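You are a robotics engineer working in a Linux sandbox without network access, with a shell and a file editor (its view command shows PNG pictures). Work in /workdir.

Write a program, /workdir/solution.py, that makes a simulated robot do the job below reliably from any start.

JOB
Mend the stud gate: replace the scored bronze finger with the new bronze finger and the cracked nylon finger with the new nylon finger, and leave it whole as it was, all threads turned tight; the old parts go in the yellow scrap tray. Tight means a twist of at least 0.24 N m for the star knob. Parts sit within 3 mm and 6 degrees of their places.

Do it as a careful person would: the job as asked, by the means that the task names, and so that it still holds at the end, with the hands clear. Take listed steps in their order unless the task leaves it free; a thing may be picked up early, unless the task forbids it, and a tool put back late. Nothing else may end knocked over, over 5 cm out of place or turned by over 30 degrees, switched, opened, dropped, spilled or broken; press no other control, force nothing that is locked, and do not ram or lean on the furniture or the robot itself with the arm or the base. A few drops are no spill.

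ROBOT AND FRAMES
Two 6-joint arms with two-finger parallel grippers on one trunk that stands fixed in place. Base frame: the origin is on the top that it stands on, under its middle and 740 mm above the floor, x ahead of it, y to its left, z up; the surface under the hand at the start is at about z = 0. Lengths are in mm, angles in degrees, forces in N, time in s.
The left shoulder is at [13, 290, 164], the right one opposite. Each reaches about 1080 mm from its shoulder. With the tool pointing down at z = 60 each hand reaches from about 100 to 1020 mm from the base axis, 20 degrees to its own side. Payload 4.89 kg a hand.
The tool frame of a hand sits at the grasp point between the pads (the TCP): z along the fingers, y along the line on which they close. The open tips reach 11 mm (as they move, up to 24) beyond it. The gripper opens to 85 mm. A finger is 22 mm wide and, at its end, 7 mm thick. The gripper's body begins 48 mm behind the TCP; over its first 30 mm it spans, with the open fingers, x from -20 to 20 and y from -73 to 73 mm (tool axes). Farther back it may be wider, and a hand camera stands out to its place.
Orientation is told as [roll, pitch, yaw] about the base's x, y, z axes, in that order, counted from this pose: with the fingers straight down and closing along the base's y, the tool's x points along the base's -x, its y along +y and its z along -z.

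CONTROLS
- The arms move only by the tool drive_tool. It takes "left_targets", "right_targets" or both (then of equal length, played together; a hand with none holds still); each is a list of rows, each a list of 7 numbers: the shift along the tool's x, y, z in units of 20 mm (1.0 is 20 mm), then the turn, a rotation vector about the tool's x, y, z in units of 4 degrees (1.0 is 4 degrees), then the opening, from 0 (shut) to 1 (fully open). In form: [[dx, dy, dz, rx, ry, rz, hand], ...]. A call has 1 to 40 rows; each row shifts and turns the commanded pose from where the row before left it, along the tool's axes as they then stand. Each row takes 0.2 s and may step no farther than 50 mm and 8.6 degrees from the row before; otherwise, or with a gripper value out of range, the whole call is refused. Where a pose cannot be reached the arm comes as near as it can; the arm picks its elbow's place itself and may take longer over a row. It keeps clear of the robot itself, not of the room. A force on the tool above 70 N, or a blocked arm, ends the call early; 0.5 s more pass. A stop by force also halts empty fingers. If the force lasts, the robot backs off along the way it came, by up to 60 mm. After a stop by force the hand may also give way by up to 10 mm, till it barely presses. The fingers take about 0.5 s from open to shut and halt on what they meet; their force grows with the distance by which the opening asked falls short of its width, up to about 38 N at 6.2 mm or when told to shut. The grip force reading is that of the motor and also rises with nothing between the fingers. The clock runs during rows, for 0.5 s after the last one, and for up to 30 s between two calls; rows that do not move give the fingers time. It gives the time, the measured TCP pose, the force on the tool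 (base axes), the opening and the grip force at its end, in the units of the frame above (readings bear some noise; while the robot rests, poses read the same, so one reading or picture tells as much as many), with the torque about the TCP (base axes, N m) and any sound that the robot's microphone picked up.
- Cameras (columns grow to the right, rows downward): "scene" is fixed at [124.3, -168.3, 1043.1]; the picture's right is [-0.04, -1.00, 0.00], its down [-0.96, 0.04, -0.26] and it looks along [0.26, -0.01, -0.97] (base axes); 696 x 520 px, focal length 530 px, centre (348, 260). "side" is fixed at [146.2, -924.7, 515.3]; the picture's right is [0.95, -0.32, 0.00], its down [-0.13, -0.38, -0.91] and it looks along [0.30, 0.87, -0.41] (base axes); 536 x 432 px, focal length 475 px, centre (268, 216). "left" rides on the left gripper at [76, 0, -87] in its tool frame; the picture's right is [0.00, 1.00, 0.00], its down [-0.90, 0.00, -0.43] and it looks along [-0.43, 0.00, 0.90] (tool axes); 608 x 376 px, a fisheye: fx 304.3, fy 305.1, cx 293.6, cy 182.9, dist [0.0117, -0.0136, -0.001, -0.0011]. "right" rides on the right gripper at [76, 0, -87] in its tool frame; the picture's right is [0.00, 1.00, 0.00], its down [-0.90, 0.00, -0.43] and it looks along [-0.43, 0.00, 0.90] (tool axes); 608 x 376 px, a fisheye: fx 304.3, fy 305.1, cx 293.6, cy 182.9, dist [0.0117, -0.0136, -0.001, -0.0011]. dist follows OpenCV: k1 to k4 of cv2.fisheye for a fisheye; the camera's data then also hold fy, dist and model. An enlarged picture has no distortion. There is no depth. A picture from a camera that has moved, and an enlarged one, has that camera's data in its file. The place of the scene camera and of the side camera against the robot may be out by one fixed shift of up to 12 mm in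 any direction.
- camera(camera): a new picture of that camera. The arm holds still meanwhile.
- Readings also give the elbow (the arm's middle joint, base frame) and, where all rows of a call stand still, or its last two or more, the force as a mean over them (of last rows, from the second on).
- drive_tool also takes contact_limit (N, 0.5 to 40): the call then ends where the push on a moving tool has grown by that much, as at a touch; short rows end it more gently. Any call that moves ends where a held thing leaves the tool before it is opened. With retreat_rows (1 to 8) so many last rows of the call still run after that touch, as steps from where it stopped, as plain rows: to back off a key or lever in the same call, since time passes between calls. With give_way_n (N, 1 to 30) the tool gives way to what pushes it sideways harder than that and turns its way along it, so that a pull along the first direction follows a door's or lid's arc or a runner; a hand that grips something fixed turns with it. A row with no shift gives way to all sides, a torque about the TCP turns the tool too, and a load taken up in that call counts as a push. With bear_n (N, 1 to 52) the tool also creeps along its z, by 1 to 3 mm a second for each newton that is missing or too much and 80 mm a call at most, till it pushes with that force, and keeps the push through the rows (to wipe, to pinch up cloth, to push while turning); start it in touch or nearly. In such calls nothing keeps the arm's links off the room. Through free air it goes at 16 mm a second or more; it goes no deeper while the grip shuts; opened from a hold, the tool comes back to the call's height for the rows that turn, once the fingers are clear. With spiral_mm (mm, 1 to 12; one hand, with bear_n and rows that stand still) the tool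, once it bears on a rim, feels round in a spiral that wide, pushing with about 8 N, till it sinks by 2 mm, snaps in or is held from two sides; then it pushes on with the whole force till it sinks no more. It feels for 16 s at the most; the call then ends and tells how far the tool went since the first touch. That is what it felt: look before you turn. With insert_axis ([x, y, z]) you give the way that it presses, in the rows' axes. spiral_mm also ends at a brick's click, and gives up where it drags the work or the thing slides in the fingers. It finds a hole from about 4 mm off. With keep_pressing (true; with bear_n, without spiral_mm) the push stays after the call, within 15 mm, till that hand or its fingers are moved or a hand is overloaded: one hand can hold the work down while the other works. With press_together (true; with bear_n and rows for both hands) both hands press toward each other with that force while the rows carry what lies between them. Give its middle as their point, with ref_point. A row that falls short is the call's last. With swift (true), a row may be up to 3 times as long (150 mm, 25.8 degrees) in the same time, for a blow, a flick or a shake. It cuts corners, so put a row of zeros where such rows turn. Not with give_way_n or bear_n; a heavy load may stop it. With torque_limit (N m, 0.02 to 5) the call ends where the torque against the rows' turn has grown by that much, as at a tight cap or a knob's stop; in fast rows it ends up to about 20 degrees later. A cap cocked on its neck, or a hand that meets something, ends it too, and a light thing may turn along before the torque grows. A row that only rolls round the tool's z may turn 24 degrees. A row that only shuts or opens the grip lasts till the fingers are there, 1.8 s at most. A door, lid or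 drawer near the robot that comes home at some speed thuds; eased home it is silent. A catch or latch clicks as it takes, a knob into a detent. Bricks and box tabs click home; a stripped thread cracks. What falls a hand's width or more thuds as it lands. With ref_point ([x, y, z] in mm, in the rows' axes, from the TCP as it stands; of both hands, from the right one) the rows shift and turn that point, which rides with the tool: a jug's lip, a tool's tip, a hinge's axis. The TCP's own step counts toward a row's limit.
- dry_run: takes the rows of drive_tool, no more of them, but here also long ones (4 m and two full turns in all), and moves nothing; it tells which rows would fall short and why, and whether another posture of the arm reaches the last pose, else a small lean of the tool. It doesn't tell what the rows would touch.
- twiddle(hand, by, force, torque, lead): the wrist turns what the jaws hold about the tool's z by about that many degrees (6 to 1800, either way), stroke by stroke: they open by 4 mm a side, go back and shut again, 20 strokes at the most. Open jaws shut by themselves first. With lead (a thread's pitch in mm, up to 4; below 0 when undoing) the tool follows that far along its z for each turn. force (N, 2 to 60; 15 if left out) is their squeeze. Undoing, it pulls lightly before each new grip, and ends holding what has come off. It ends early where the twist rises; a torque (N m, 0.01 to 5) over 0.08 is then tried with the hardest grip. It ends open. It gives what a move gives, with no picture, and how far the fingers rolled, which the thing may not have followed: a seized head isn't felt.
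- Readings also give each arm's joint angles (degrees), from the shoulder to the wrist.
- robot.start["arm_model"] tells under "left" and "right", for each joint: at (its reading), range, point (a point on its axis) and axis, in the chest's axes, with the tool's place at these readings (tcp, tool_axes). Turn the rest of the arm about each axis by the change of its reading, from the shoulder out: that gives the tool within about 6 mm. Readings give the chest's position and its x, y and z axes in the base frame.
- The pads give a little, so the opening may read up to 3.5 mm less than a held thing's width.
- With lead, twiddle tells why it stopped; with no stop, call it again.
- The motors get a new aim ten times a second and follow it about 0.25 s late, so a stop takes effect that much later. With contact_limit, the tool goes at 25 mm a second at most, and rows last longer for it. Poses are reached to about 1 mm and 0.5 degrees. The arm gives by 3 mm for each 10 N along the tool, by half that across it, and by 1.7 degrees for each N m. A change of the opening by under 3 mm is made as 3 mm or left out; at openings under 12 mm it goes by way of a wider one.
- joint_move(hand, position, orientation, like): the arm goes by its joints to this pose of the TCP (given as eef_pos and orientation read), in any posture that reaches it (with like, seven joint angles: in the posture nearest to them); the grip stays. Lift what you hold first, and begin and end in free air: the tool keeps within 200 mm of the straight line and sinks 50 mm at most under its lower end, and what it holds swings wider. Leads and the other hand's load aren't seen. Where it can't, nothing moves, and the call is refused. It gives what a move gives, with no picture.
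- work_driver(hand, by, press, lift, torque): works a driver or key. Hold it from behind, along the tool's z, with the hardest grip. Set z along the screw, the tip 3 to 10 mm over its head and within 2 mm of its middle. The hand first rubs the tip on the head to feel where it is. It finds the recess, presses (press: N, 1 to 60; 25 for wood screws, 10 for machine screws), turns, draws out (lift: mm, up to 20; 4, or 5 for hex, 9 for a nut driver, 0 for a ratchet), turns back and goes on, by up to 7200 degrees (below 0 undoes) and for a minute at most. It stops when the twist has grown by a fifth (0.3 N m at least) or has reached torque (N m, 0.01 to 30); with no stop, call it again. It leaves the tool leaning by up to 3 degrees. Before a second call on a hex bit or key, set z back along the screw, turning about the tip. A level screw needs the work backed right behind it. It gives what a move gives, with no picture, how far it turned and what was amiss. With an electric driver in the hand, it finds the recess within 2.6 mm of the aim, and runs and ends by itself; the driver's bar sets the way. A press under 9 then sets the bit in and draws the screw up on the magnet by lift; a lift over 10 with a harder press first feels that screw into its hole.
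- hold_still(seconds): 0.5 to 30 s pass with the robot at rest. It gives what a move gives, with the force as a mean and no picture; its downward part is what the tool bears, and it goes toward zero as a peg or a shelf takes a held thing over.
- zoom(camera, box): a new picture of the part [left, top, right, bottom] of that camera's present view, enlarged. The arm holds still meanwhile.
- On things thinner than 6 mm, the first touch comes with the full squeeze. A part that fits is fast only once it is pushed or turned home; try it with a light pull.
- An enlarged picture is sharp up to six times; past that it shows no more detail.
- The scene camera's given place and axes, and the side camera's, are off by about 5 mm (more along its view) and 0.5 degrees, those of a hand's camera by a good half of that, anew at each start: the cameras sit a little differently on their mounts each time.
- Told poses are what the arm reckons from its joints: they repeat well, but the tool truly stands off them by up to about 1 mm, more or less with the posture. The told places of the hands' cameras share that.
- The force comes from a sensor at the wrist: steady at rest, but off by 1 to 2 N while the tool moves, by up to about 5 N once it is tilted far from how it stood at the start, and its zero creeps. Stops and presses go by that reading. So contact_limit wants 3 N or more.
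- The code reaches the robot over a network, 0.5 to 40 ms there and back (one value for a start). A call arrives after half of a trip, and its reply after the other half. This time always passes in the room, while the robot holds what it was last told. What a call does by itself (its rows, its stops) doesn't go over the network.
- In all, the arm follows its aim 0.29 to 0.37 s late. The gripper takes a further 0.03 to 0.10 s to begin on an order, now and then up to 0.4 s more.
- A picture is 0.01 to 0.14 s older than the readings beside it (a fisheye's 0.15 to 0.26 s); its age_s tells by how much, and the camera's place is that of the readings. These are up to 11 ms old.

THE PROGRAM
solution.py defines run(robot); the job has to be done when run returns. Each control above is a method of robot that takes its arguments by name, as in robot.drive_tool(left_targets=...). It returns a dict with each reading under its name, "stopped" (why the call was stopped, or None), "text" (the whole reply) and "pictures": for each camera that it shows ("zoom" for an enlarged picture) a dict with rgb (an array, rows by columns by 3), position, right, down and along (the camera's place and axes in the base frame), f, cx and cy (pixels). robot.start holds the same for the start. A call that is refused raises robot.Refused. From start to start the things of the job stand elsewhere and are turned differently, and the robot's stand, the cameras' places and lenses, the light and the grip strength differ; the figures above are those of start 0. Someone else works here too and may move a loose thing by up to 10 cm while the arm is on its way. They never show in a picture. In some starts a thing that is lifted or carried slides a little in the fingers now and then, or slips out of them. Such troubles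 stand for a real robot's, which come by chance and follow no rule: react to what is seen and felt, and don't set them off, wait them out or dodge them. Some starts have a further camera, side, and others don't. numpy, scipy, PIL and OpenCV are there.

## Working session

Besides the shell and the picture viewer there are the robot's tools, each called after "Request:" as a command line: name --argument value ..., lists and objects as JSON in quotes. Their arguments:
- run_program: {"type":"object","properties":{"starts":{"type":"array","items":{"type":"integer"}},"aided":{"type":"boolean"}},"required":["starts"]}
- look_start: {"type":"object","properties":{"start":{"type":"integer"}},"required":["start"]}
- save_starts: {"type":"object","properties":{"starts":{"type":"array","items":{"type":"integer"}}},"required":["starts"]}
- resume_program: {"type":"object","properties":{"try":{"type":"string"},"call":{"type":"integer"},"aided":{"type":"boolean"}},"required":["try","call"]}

Start 0 reads:
time_s: 0.0
left_eef_pos: [601.6, 79.5, 278.0]
left_orientation: [0.0, 0.0, 0.0]
left_ft_force: [-0.1, 0.2, 0.1]
left_torque: [-0.02, -0.01, 0.0]
left_opening: 85.2
left_finger_force: 0.2
left_joint angles: [20.1, 18.7, 0.0, 78.1, 96.8, 90.0, 20.1]
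left_elbow: [186.0, 367.1, 567.2]
right_eef_pos: [622.1, -442.4, 304.9]
right_orientation: [0.0, 0.0, 0.0]
right_ft_force: [0.0, 0.2, 0.0]
right_torque: [-0.02, 0.01, 0.0]
right_opening: 85.2
right_finger_force: 0.1
right_joint angles: [-16.1, 7.6, 0.0, 88.0, 95.6, 90.0, -16.1]
right_elbow: [116.0, -429.2, 585.0]
chest position: [0.1, 0.1, 164.1]
chest axes: [[1.0, 0.0, 0.0], [0.0, 1.0, 0.0], [0.0, 0.0, 1.0]]
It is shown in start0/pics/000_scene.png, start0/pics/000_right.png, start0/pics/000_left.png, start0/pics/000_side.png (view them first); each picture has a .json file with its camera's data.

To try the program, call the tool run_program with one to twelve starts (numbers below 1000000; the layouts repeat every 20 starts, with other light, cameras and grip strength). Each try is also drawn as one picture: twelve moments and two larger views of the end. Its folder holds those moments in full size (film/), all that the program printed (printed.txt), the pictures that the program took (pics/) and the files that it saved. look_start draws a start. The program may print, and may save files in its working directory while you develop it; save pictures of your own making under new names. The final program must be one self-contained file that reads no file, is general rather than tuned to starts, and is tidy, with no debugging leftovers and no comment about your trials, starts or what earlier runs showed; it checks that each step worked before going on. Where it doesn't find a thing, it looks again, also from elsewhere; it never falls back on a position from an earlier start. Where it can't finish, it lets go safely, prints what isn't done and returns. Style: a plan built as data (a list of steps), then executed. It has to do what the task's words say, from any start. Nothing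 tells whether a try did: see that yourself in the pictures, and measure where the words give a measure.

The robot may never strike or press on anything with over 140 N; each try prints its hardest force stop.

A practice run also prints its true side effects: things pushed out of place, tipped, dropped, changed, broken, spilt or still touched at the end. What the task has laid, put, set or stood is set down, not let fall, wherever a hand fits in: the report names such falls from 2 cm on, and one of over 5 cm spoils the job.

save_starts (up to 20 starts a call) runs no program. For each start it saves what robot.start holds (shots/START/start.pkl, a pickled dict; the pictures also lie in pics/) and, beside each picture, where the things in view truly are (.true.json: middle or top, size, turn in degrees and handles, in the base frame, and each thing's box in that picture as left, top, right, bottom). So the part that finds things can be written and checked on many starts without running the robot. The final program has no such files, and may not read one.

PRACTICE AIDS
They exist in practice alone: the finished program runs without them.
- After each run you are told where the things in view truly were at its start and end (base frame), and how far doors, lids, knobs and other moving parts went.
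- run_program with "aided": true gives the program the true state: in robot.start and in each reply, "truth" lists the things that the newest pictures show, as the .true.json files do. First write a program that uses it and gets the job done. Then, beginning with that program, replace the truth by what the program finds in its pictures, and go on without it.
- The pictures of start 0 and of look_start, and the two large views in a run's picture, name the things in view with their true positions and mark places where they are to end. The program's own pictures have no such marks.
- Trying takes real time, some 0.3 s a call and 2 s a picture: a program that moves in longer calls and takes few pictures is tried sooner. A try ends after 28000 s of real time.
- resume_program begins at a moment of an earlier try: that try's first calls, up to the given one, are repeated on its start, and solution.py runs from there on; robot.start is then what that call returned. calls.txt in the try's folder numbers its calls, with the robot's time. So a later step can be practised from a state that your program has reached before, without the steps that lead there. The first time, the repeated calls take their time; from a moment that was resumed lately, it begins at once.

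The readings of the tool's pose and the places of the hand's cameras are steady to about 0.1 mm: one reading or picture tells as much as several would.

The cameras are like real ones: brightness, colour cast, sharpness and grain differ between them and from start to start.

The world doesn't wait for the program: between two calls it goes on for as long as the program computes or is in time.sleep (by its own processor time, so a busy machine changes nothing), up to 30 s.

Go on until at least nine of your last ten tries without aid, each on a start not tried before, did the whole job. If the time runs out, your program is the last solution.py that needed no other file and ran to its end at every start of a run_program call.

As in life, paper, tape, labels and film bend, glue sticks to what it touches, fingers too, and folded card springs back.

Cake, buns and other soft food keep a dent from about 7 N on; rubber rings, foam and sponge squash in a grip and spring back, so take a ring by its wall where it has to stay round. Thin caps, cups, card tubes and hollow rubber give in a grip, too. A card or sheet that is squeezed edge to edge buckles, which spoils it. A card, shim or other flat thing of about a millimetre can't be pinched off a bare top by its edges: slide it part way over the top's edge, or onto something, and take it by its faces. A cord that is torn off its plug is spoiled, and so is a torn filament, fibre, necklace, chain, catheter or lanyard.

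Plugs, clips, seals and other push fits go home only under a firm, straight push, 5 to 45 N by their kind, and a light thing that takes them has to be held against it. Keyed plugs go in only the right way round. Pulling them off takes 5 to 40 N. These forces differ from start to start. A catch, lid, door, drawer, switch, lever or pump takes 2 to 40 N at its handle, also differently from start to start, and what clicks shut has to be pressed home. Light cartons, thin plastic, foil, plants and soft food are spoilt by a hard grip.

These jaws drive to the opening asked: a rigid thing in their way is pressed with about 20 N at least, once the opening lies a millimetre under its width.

```bash
cd /workdir && ls -laR . | head -50 && cat start0/pics/*.json && nproc && free -g && python3 -c "import cv2, numpy, scipy; print(cv2.__version__, numpy.__version__, scipy.__version__)"
```

```text
.:
total 16
drwxr-xr-x  4 agent agent 4096 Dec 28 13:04 .
drwxr-xr-x 22 root  root  4096 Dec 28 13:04 ..
drwxr-xr-x  2 agent agent 4096 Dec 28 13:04 pics
drwxr-xr-x  3 agent agent 4096 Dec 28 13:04 start0

./pics:
total 8
drwxr-xr-x 2 agent agent 4096 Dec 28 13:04 .
drwxr-xr-x 4 agent agent 4096 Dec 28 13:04 ..

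./start0:
total 12
drwxr-xr-x 3 agent agent 4096 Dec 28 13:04 .
drwxr-xr-x 4 agent agent 4096 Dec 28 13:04 ..
drwxr-xr-x 2 agent agent 4096 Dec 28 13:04 pics

./start0/pics:
total 1468
drwxr-xr-x 2 agent agent   4096 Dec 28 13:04 .
drwxr-xr-x 3 agent agent   4096 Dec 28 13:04 ..
-rw-r--r-- 1 agent agent    265 Jan  1  1970 000_left.json
-rw-r--r-- 1 agent agent 329051 Jan  1  1970 000_left.png
-rw-r--r-- 1 agent agent    268 Jan  1  1970 000_right.json
-rw-r--r-- 1 agent agent 347666 Jan  1  1970 000_right.png
-rw-r--r-- 1 agent agent    197 Jan  1  1970 000_scene.json
-rw-r--r-- 1 agent agent 458617 Jan  1  1970 000_scene.png
-rw-r--r-- 1 agent agent    195 Jan  1  1970 000_side.json
-rw-r--r-- 1 agent agent 337987 Jan  1  1970 000_side.png
{"position": [525.5, 78.6, 365.3], "right": [-0.0005, 1.0, -0.0008], "down": [0.9028, 0.0008, 0.43], "along": [0.43, -0.0005, -0.9028], "f": 304.3, "cx": 293.6, "cy": 182.9, "fy": 305.1, "dist": [0.0117, -0.0136, -0.001, -0.0011], "model": "fisheye", "age_s": 0.22}{"position": [546.7, -441.2, 392.9], "right": [-0.0006, 1.0, -0.0001], "down": [0.9033, 0.0006, 0.429], "along": [0.429, 0.0001, -0.9033], "f": 304.3, "cx": 293.6, "cy": 182.9, "fy": 305.1, "dist": [0.0117, -0.0136, -0.001, -0.0011], "model": "fisheye", "age_s": 0.18}{"position": [124.3, -168.3, 1043.1], "right": [-0.0378, -0.9993, 0.0], "down": [-0.9647, 0.0365, -0.261], "along": [0.2608, -0.0099, -0.9653], "f": 529.6, "cx": 348.0, "cy": 260.0, "age_s": 0.099}{"position": [146.2, -924.7, 515.3], "right": [0.9464, -0.323, 0.0], "down": [-0.1308, -0.3834, -0.9143], "along": [0.2953, 0.8653, -0.4051], "f": 474.9, "cx": 268.0, "cy": 216.0, "age_s": 0.103}2
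               total        used        free      shared  buff/cache   available
Mem:               3           0           3           0           0           3
Swap:              0           0           0
4.12.0 2.3.5 1.16.1
```

View /workdir/start0/pics/000_scene.png

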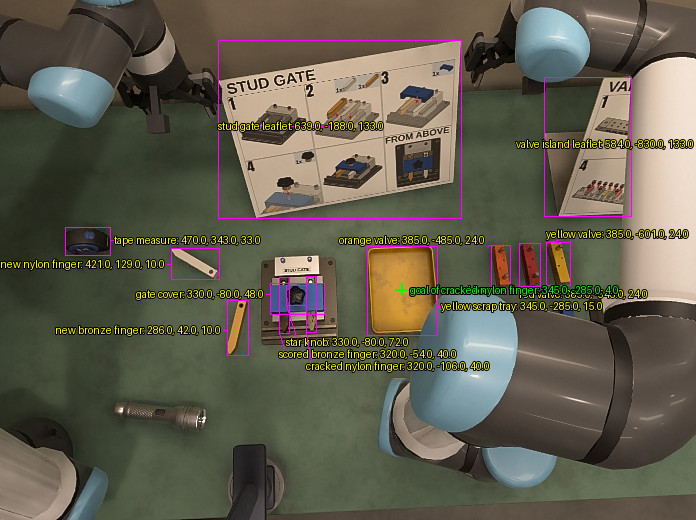

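View /workdir/start0/pics/000_right.png

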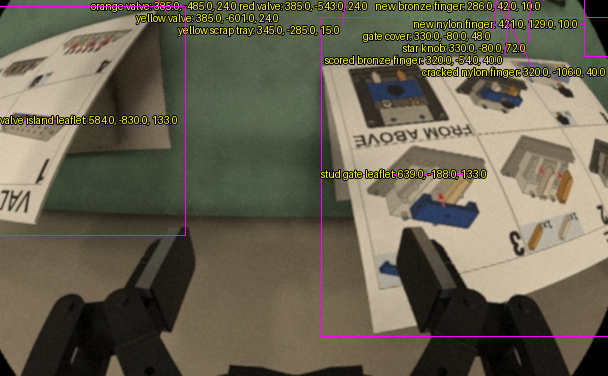

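View /workdir/start0/pics/000_left.png

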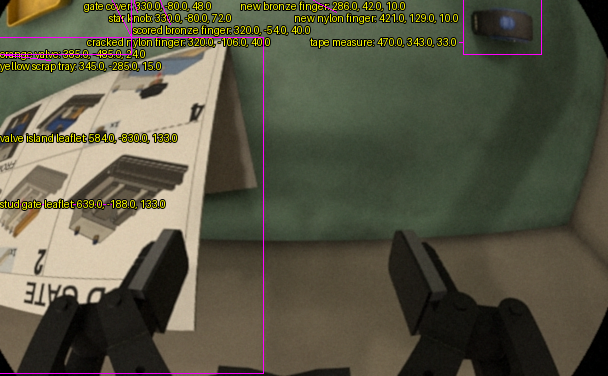

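View /workdir/start0/pics/000_side.png

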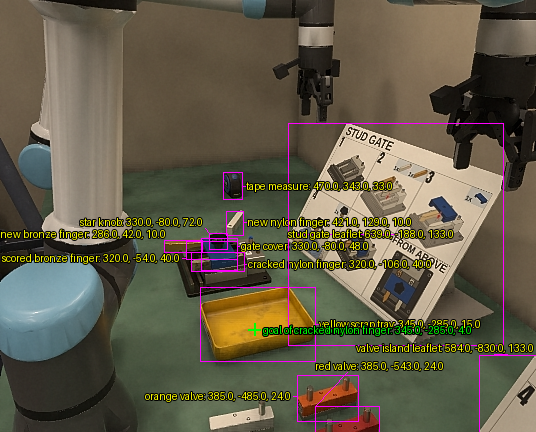

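Request:
save_starts --starts '[0,1,2,3,4,5,6,7,8,9,10,11,12,13,14,15,16,17,18,19]'

```text
shots/0: start.pkl, pics/000_scene.true.json, pics/000_right.true.json, pics/000_left.true.json, pics/000_side.true.json
shots/1: start.pkl, pics/000_scene.true.json, pics/000_right.true.json, pics/000_left.true.json, pics/000_side.true.json
shots/2: start.pkl, pics/000_scene.true.json, pics/000_right.true.json, pics/000_left.true.json, pics/000_side.true.json
shots/3: start.pkl, pics/000_scene.true.json, pics/000_right.true.json, pics/000_left.true.json, pics/000_side.true.json
shots/4: start.pkl, pics/000_scene.true.json, pics/000_right.true.json, pics/000_left.true.json, pics/000_side.true.json
shots/5: start.pkl, pics/000_scene.true.json, pics/000_right.true.json, pics/000_left.true.json, pics/000_side.true.json
shots/6: start.pkl, pics/000_scene.true.json, pics/000_right.true.json, pics/000_left.true.json, pics/000_side.true.json
shots/7: start.pkl, pics/000_scene.true.json, pics/000_right.true.json, pics/000_left.true.json, pics/000_side.true.json
shots/8: start.pkl, pics/000_scene.true.json, pics/000_right.true.json, pics/000_left.true.json, pics/000_side.true.json
shots/9: start.pkl, pics/000_scene.true.json, pics/000_right.true.json, pics/000_left.true.json, pics/000_side.true.json
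shots/10: start.pkl, pics/000_scene.true.json, pics/000_right.true.json, pics/000_left.true.json, pics/000_side.true.json
shots/11: start.pkl, pics/000_scene.true.json, pics/000_right.true.json, pics/000_left.true.json, pics/000_side.true.json
shots/12: start.pkl, pics/000_scene.true.json, pics/000_right.true.json, pics/000_left.true.json, pics/000_side.true.json
shots/13: start.pkl, pics/000_scene.true.json, pics/000_right.true.json, pics/000_left.true.json, pics/000_side.true.json
shots/14: start.pkl, pics/000_scene.true.json, pics/000_right.true.json, pics/000_left.true.json, pics/000_side.true.json
shots/15: start.pkl, pics/000_scene.true.json, pics/000_right.true.json, pics/000_left.true.json, pics/000_side.true.json
shots/16: start.pkl, pics/000_scene.true.json, pics/000_right.true.json, pics/000_left.true.json, pics/000_side.true.json
shots/17: start.pkl, pics/000_scene.true.json, pics/000_right.true.json, pics/000_left.true.json, pics/000_side.true.json
shots/18: start.pkl, pics/000_scene.true.json, pics/000_right.true.json, pics/000_left.true.json, pics/000_side.true.json
shots/19: start.pkl, pics/000_scene.true.json, pics/000_right.true.json, pics/000_left.true.json, pics/000_side.true.json
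```

```bash
cd /workdir && ls shots/0 shots/0/pics; cat shots/0/pics/000_scene.true.json; python3 -c "
import pickle,pprint
s=pickle.load(open('shots/0/start.pkl','rb'))
for k,v in s.items():
    if k=='pictures':
        for c,p in v.items():
            print(c,{a:(b if a!='rgb' else b.shape) for a,b in p.items()})
    else: print(k,repr(v))
"
```

```text
shots/0:
pics
start.pkl

shots/0/pics:
000_left.json
000_left.png
000_left.true.json
000_right.json
000_right.png
000_right.true.json
000_scene.json
000_scene.png
000_scene.true.json
000_side.json
000_side.png
000_side.true.json
{"time_s": 0.0, "things": [{"name": "new bronze finger", "centre": [286.0, 42.0, 10.0], "size": [16.0, 105.0, 20.0], "yaw": -103.0, "tilt": 0, "foot_top_z": [0.0, 20.0], "box": [227, 300, 248, 355]}, {"name": "new nylon finger", "centre": [421.0, 129.0, 10.0], "size": [16.0, 105.0, 20.0], "yaw": 147.0, "tilt": 0, "foot_top_z": [0.0, 20.0], "box": [171, 248, 219, 279]}, {"name": "gate cover", "centre": [330.0, -80.0, 48.0], "size": [100.0, 52.0, 20.0], "yaw": -90.0, "tilt": 0, "foot_top_z": [38.0, 59.0], "box": [270, 283, 324, 314]}, {"name": "star knob", "centre": [330.0, -80.0, 72.0], "size": [36.0, 34.0, 26.0], "yaw": -90.0, "tilt": 0, "foot_top_z": [59.0, 85.0], "box": [286, 285, 306, 305]}, {"name": "scored bronze finger", "centre": [320.0, -54.0, 40.0], "size": [16.0, 105.0, 20.0], "yaw": -90.0, "tilt": 0, "foot_top_z": [30.0, 50.0], "box": [279, 277, 289, 333]}, {"name": "cracked nylon finger", "centre": [320.0, -106.0, 40.0], "size": [16.0, 105.0, 20.0], "yaw": -90.0, "tilt": 0, "foot_top_z": [30.0, 50.0], "box": [306, 276, 316, 332]}, {"name": "gate scrap", "top": [345.0, -285.0, 4.0], "size": [124.0, 164.0], "yaw": -90.0}, {"name": "stud gate leaflet", "centre": [639.0, -188.0, 133.0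], "size": [420.0, 193.0, 265.0], "yaw": -82.0, "tilt": 0, "foot_top_z": [0.0, 265.0], "box": [218, 40, 461, 218]}, {"name": "orange valve", "centre": [385.0, -485.0, 24.0], "size": [20.0, 82.0, 47.0], "yaw": -89.0, "tilt": 0, "foot_top_z": [0.0, 47.0], "box": [491, 245, 510, 288]}, {"name": "tape measure", "centre": [470.0, 343.0, 33.0], "size": [72.0, 32.0, 67.0], "yaw": -85.0, "tilt": 1, "foot_top_z": [0.0, 67.0], "box": [65, 227, 110, 255]}, {"name": "red valve", "centre": [385.0, -543.0, 24.0], "size": [20.0, 82.0, 47.0], "yaw": -87.0, "tilt": 0, "foot_top_z": [0.0, 47.0], "box": [519, 243, 540, 286]}, {"name": "yellow valve", "centre": [385.0, -601.0, 24.0], "size": [20.0, 82.0, 47.0], "yaw": -85.0, "tilt": 0, "foot_top_z": [0.0, 47.0], "box": [546, 242, 570, 285]}, {"name": "yellow scrap tray", "centre": [345.0, -285.0, 15.0], "size": [130.0, 170.0, 30.0], "yaw": -90.0, "tilt": 0, "foot_top_z": [0.0, 30.0], "box": [367, 246, 437, 335]}, {"name": "valve island leaflet", "centre": [584.0, -830.0, 133.0], "size": [420.0, 193.0, 265.0], "yaw": -90.0, "tilt": 0, "foot_top_z": [0.0, 265.0], "box": [544, 77, 631, 216]}]}stopped None
text 'time_s: 0.0\nleft_eef_pos: [601.6, 79.5, 278.0]\nleft_orientation: [0.0, 0.0, 0.0]\nleft_ft_force: [-0.1, 0.2, 0.1]\nleft_torque: [-0.02, -0.01, 0.0]\nleft_opening: 85.2\nleft_finger_force: 0.2\nleft_joint angles: [20.1, 18.7, 0.0, 78.1, 96.8, 90.0, 20.1]\nleft_elbow: [186.0, 367.1, 567.2]\nright_eef_pos: [622.1, -442.4, 304.9]\nright_orientation: [0.0, 0.0, 0.0]\nright_ft_force: [0.0, 0.2, 0.0]\nright_torque: [-0.02, 0.01, 0.0]\nright_opening: 85.2\nright_finger_force: 0.1\nright_joint angles: [-16.1, 7.6, 0.0, 88.0, 95.6, 90.0, -16.1]\nright_elbow: [116.0, -429.2, 585.0]\nchest position: [0.1, 0.1, 164.1]\nchest axes: [[1.0, 0.0, 0.0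], [0.0, 1.0, 0.0], [0.0, 0.0, 1.0]]'
time_s 0.0
left_eef_pos [601.6, 79.5, 278.0]
left_orientation [0.0, 0.0, 0.0]
left_ft_force [-0.1, 0.2, 0.1]
left_torque [-0.02, -0.01, 0.0]
left_opening 85.2
left_finger_force 0.2
left_joint angles [20.1, 18.7, 0.0, 78.1, 96.8, 90.0, 20.1]
left_elbow [186.0, 367.1, 567.2]
right_eef_pos [622.1, -442.4, 304.9]
right_orientation [0.0, 0.0, 0.0]
right_ft_force [0.0, 0.2, 0.0]
right_torque [-0.02, 0.01, 0.0]
right_opening 85.2
right_finger_force 0.1
right_joint angles [-16.1, 7.6, 0.0, 88.0, 95.6, 90.0, -16.1]
right_elbow [116.0, -429.2, 585.0]
chest position [0.1, 0.1, 164.1]
chest axes [[1.0, 0.0, 0.0], [0.0, 1.0, 0.0], [0.0, 0.0, 1.0]]
scene {'position': array([ 124.3, -168.3, 1043.1]), 'right': array([-0.0378, -0.9993,  0.    ]), 'down': array([-0.9647,  0.0365, -0.261 ]), 'along': array([ 0.2608, -0.0099, -0.9653]), 'f': 529.6, 'cx': 348.0, 'cy': 260.0, 'age_s': 0.099, 'rgb': (520, 696, 3)}
right {'position': array([ 546.7, -441.2,  392.9]), 'right': array([-6.e-04,  1.e+00, -1.e-04]), 'down': array([9.033e-01, 6.000e-04, 4.290e-01]), 'along': array([ 4.290e-01,  1.000e-04, -9.033e-01]), 'f': 304.3, 'cx': 293.6, 'cy': 182.9, 'fy': 305.1, 'dist': array([ 0.0117, -0.0136, -0.001 , -0.0011]), 'model': 'fisheye', 'age_s': 0.18, 'rgb': (376, 608, 3)}
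left {'position': array([525.5,  78.6, 365.3]), 'right': array([-5.e-04,  1.e+00, -8.e-04]), 'down': array([9.028e-01, 8.000e-04, 4.300e-01]), 'along': array([ 4.300e-01, -5.000e-04, -9.028e-01]), 'f': 304.3, 'cx': 293.6, 'cy': 182.9, 'fy': 305.1, 'dist': array([ 0.0117, -0.0136, -0.001 , -0.0011]), 'model': 'fisheye', 'age_s': 0.22, 'rgb': (376, 608, 3)}
side {'position': array([ 146.2, -924.7,  515.3]), 'right': array([ 0.9464, -0.323 ,  0.    ]), 'down': array([-0.1308, -0.3834, -0.9143]), 'along': array([ 0.2953,  0.8653, -0.4051]), 'f': 474.9, 'cx': 268.0, 'cy': 216.0, 'age_s': 0.103, 'rgb': (432, 536, 3)}
arm_model {'left': {'at': [20.07, 18.7, 0.01, 78.12, 96.85, 89.99, 20.08], 'range': [[-170.0, 170.0], [-95.0, 112.0], [0.0, 0.0], [2.0, 164.0], [-66.0, 273.0], [-170.0, 170.0], [-175.0, 175.0]], 'point': [[60.0, 420.0, 0.0], [12.6, 290.4, 0.0], [12.6, 290.4, 0.0], [185.6, 366.7, 402.6], [551.1, 233.1, 356.1], [507.6, 113.8, 356.1], [601.5, 79.4, 256.2]], 'axis': [[0.0, 0.0, -1.0], [0.3432, 0.9393, 0.0], [0.0, 0.0, 0.0], [0.3432, 0.9393, 0.0], [-0.3432, -0.9393, 0.0], [0.9393, -0.3432, 0.0007], [-0.0006, 0.0004, 1.0]], 'slides': [False, False, False, False, False, False, False], 'tcp': [601.6, 79.4, 114.1], 'tool_axes': [[-1.0, -0.0001, -0.0006], [-0.0002, 1.0, -0.0004], [0.0006, -0.0004, -1.0]]}, 'right': {'at': [-16.07, 7.62, 0.0, 87.96, 95.55, 90.0, -16.08], 'range': [[-170.0, 170.0], [-95.0, 112.0], [0.0, 0.0], [2.0, 164.0], [-66.0, 273.0], [-170.0, 170.0], [-175.0, 175.0]], 'point': [[60.0, -420.0, 0.0], [98.2, -287.4, 0.0], [98.2, -287.4, 0.0], [116.1, -428.9, 421.3], [491.0, -536.9, 383.1], [526.2, -414.8, 383.1], [622.2, -442.5, 283.0]], 'axis': [[0.0, 0.0, 1.0], [0.2768, 0.9609, 0.0], [0.0, 0.0, 0.0], [0.2768, 0.9609, 0.0], [-0.2768, -0.9609, 0.0], [-0.9609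, 0.2768, 0.0007], [-0.0006, 0.0003, -1.0]], 'slides': [False, False, False, False, False, False, False], 'tcp': [622.1, -442.5, 141.0], 'tool_axes': [[-1.0, -0.0001, 0.0006], [-0.0001, 1.0, 0.0003], [-0.0006, 0.0003, -1.0]]}}
```

```bash
cd /workdir && mkdir -p dev view && python3 -c "
import pickle,numpy as np,cv2
ims=[]
for i in range(20):
    s=pickle.load(open(f'shots/{i}/start.pkl','rb'))
    im=s['pictures']['scene']['rgb'][:,:,::-1].copy()
    print(i,im.shape,list(s['pictures']),s['left_eef_pos'],s['right_eef_pos'],s['left_orientation'],s['right_orientation'],s['pictures']['scene']['position'],s['pictures']['scene']['f'])
    im=cv2.resize(im,(696,520))
    cv2.putText(im,str(i),(10,30),0,1,(0,255,255),2)
    ims.append(im)
for k in range(5):
    cv2.imwrite(f'view/sc{k}.png',np.vstack([np.hstack(ims[4*k:4*k+2]),np.hstack(ims[4*k+2:4*k+4])]))
"
```

```text
0 (520, 696, 3) ['scene', 'right', 'left', 'side'] [601.6, 79.5, 278.0] [622.1, -442.4, 304.9] [0.0, 0.0, 0.0] [0.0, 0.0, 0.0] [ 124.3 -168.3 1043.1] 529.6
1 (520, 696, 3) ['scene', 'right', 'left', 'side'] [474.3, -23.4, 269.4] [393.7, -512.7, 346.3] [0.1, 0.1, 0.1] [-0.2, -0.1, 0.1] [-36.3 -45.4 946.8] 572.8
2 (520, 696, 3) ['scene', 'right', 'left', 'side'] [593.8, 42.6, 282.8] [552.3, -498.8, 353.0] [0.0, 0.0, 0.0] [0.0, 0.0, 0.1] [  63.8  -65.3 1054.3] 549.9
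3 (520, 696, 3) ['scene', 'right', 'left', 'side'] [644.8, 91.4, 278.0] [570.1, -355.2, 331.8] [-0.1, 0.0, 0.0] [0.0, 0.0, 0.0] [ 110.7 -310.4  969.2] 646.3
4 (520, 696, 3) ['scene', 'right', 'left', 'side'] [551.2, 104.4, 312.8] [593.1, -533.2, 266.3] [-0.1, 0.0, 0.0] [0.0, -0.1, 0.0] [  63.2   30.9 1011. ] 582.5
5 (520, 696, 3) ['scene', 'right', 'left', 'side'] [533.3, 174.4, 354.4] [479.0, -292.1, 286.3] [0.0, -0.1, 0.0] [0.0, -0.1, 0.0] [ 44.1  32.9 950.1] 681.0
6 (520, 696, 3) ['scene', 'right', 'left', 'side'] [546.4, 126.9, 293.2] [511.7, -435.4, 327.4] [0.0, -0.1, 0.0] [0.0, 0.0, 0.0] [ 30.8  87.5 984.7] 488.1
7 (520, 696, 3) ['scene', 'right', 'left', 'side'] [641.4, 87.1, 267.7] [504.0, -424.5, 363.0] [0.0, 0.0, 0.0] [0.0, 0.0, 0.0] [  85.1 -152.7 1018.2] 503.2
8 (520, 696, 3) ['scene', 'right', 'left', 'side'] [553.3, 90.9, 293.7] [583.6, -384.3, 315.8] [0.0, 0.0, 0.0] [-0.1, -0.1, 0.0] [  59.8 -176.4  981. ] 644.7
9 (520, 696, 3) ['scene', 'right', 'left', 'side'] [533.6, 173.1, 318.0] [636.1, -363.4, 292.8] [0.0, 0.0, 0.0] [-0.1, -0.1, 0.1] [-20.2 -36.6 998.5] 608.1
10 (520, 696, 3) ['scene', 'right', 'left', 'side'] [554.4, 85.8, 339.8] [515.3, -350.4, 295.1] [0.0, 0.0, 0.0] [0.0, 0.0, 0.0] [ 26.4  62.8 948.4] 520.9
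11 (520, 696, 3) ['scene', 'right', 'left', 'side'] [558.7, 53.9, 357.4] [487.2, -538.7, 351.1] [0.1, 0.0, 0.1] [0.0, -0.1, 0.0] [  59.2 -147.9 1053.6] 548.6
12 (520, 696, 3) ['scene', 'right', 'left', 'side'] [385.2, -51.6, 338.4] [485.6, -484.8, 357.6] [0.0, 0.0, 0.0] [0.0, 0.0, 0.0] [ -21.9  -35.2 1010.1] 478.1
13 (520, 696, 3) ['scene', 'right', 'left', 'side'] [460.8, 114.9, 373.6] [631.4, -473.1, 288.8] [0.0, 0.0, 0.0] [0.0, 0.0, 0.0] [ 391.2 -292.5 1136.8] 561.8
14 (520, 696, 3) ['scene', 'right', 'left', 'side'] [603.3, 136.1, 292.3] [518.1, -385.1, 368.7] [0.0, 0.0, 0.1] [-0.1, 0.0, 0.1] [ 66.3  29.2 967.5] 524.1
15 (520, 696, 3) ['scene', 'right', 'left', 'side'] [529.1, 187.0, 346.7] [597.5, -386.9, 295.4] [0.0, 0.0, 0.1] [-0.1, 0.0, 0.1] [  97.7  132.9 1001.6] 489.7
16 (520, 696, 3) ['scene', 'right', 'left', 'side'] [610.0, 244.8, 310.5] [640.0, -290.6, 300.3] [0.0, 0.0, 0.1] [0.0, 0.0, 0.0] [ 80.5  72.6 978.9] 519.4
17 (520, 696, 3) ['scene', 'right', 'left', 'side'] [387.8, -20.9, 366.4] [372.7, -547.5, 272.3] [0.0, 0.0, 0.0] [-0.1, 0.0, 0.1] [  13.8  -69.9 1007.5] 650.2
18 (520, 696, 3) ['scene', 'right', 'left', 'side'] [546.6, 123.3, 321.2] [610.3, -510.0, 314.0] [0.1, 0.1, 0.1] [0.0, 0.0, 0.0] [   5.1   34.4 1062.6] 424.6
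19 (520, 696, 3) ['scene', 'right', 'left', 'side'] [560.8, 12.6, 301.4] [504.3, -604.1, 276.0] [0.0, 0.0, 0.1] [0.0, 0.0, 0.0] [ 192.3 -196.4 1065.6] 541.1
```

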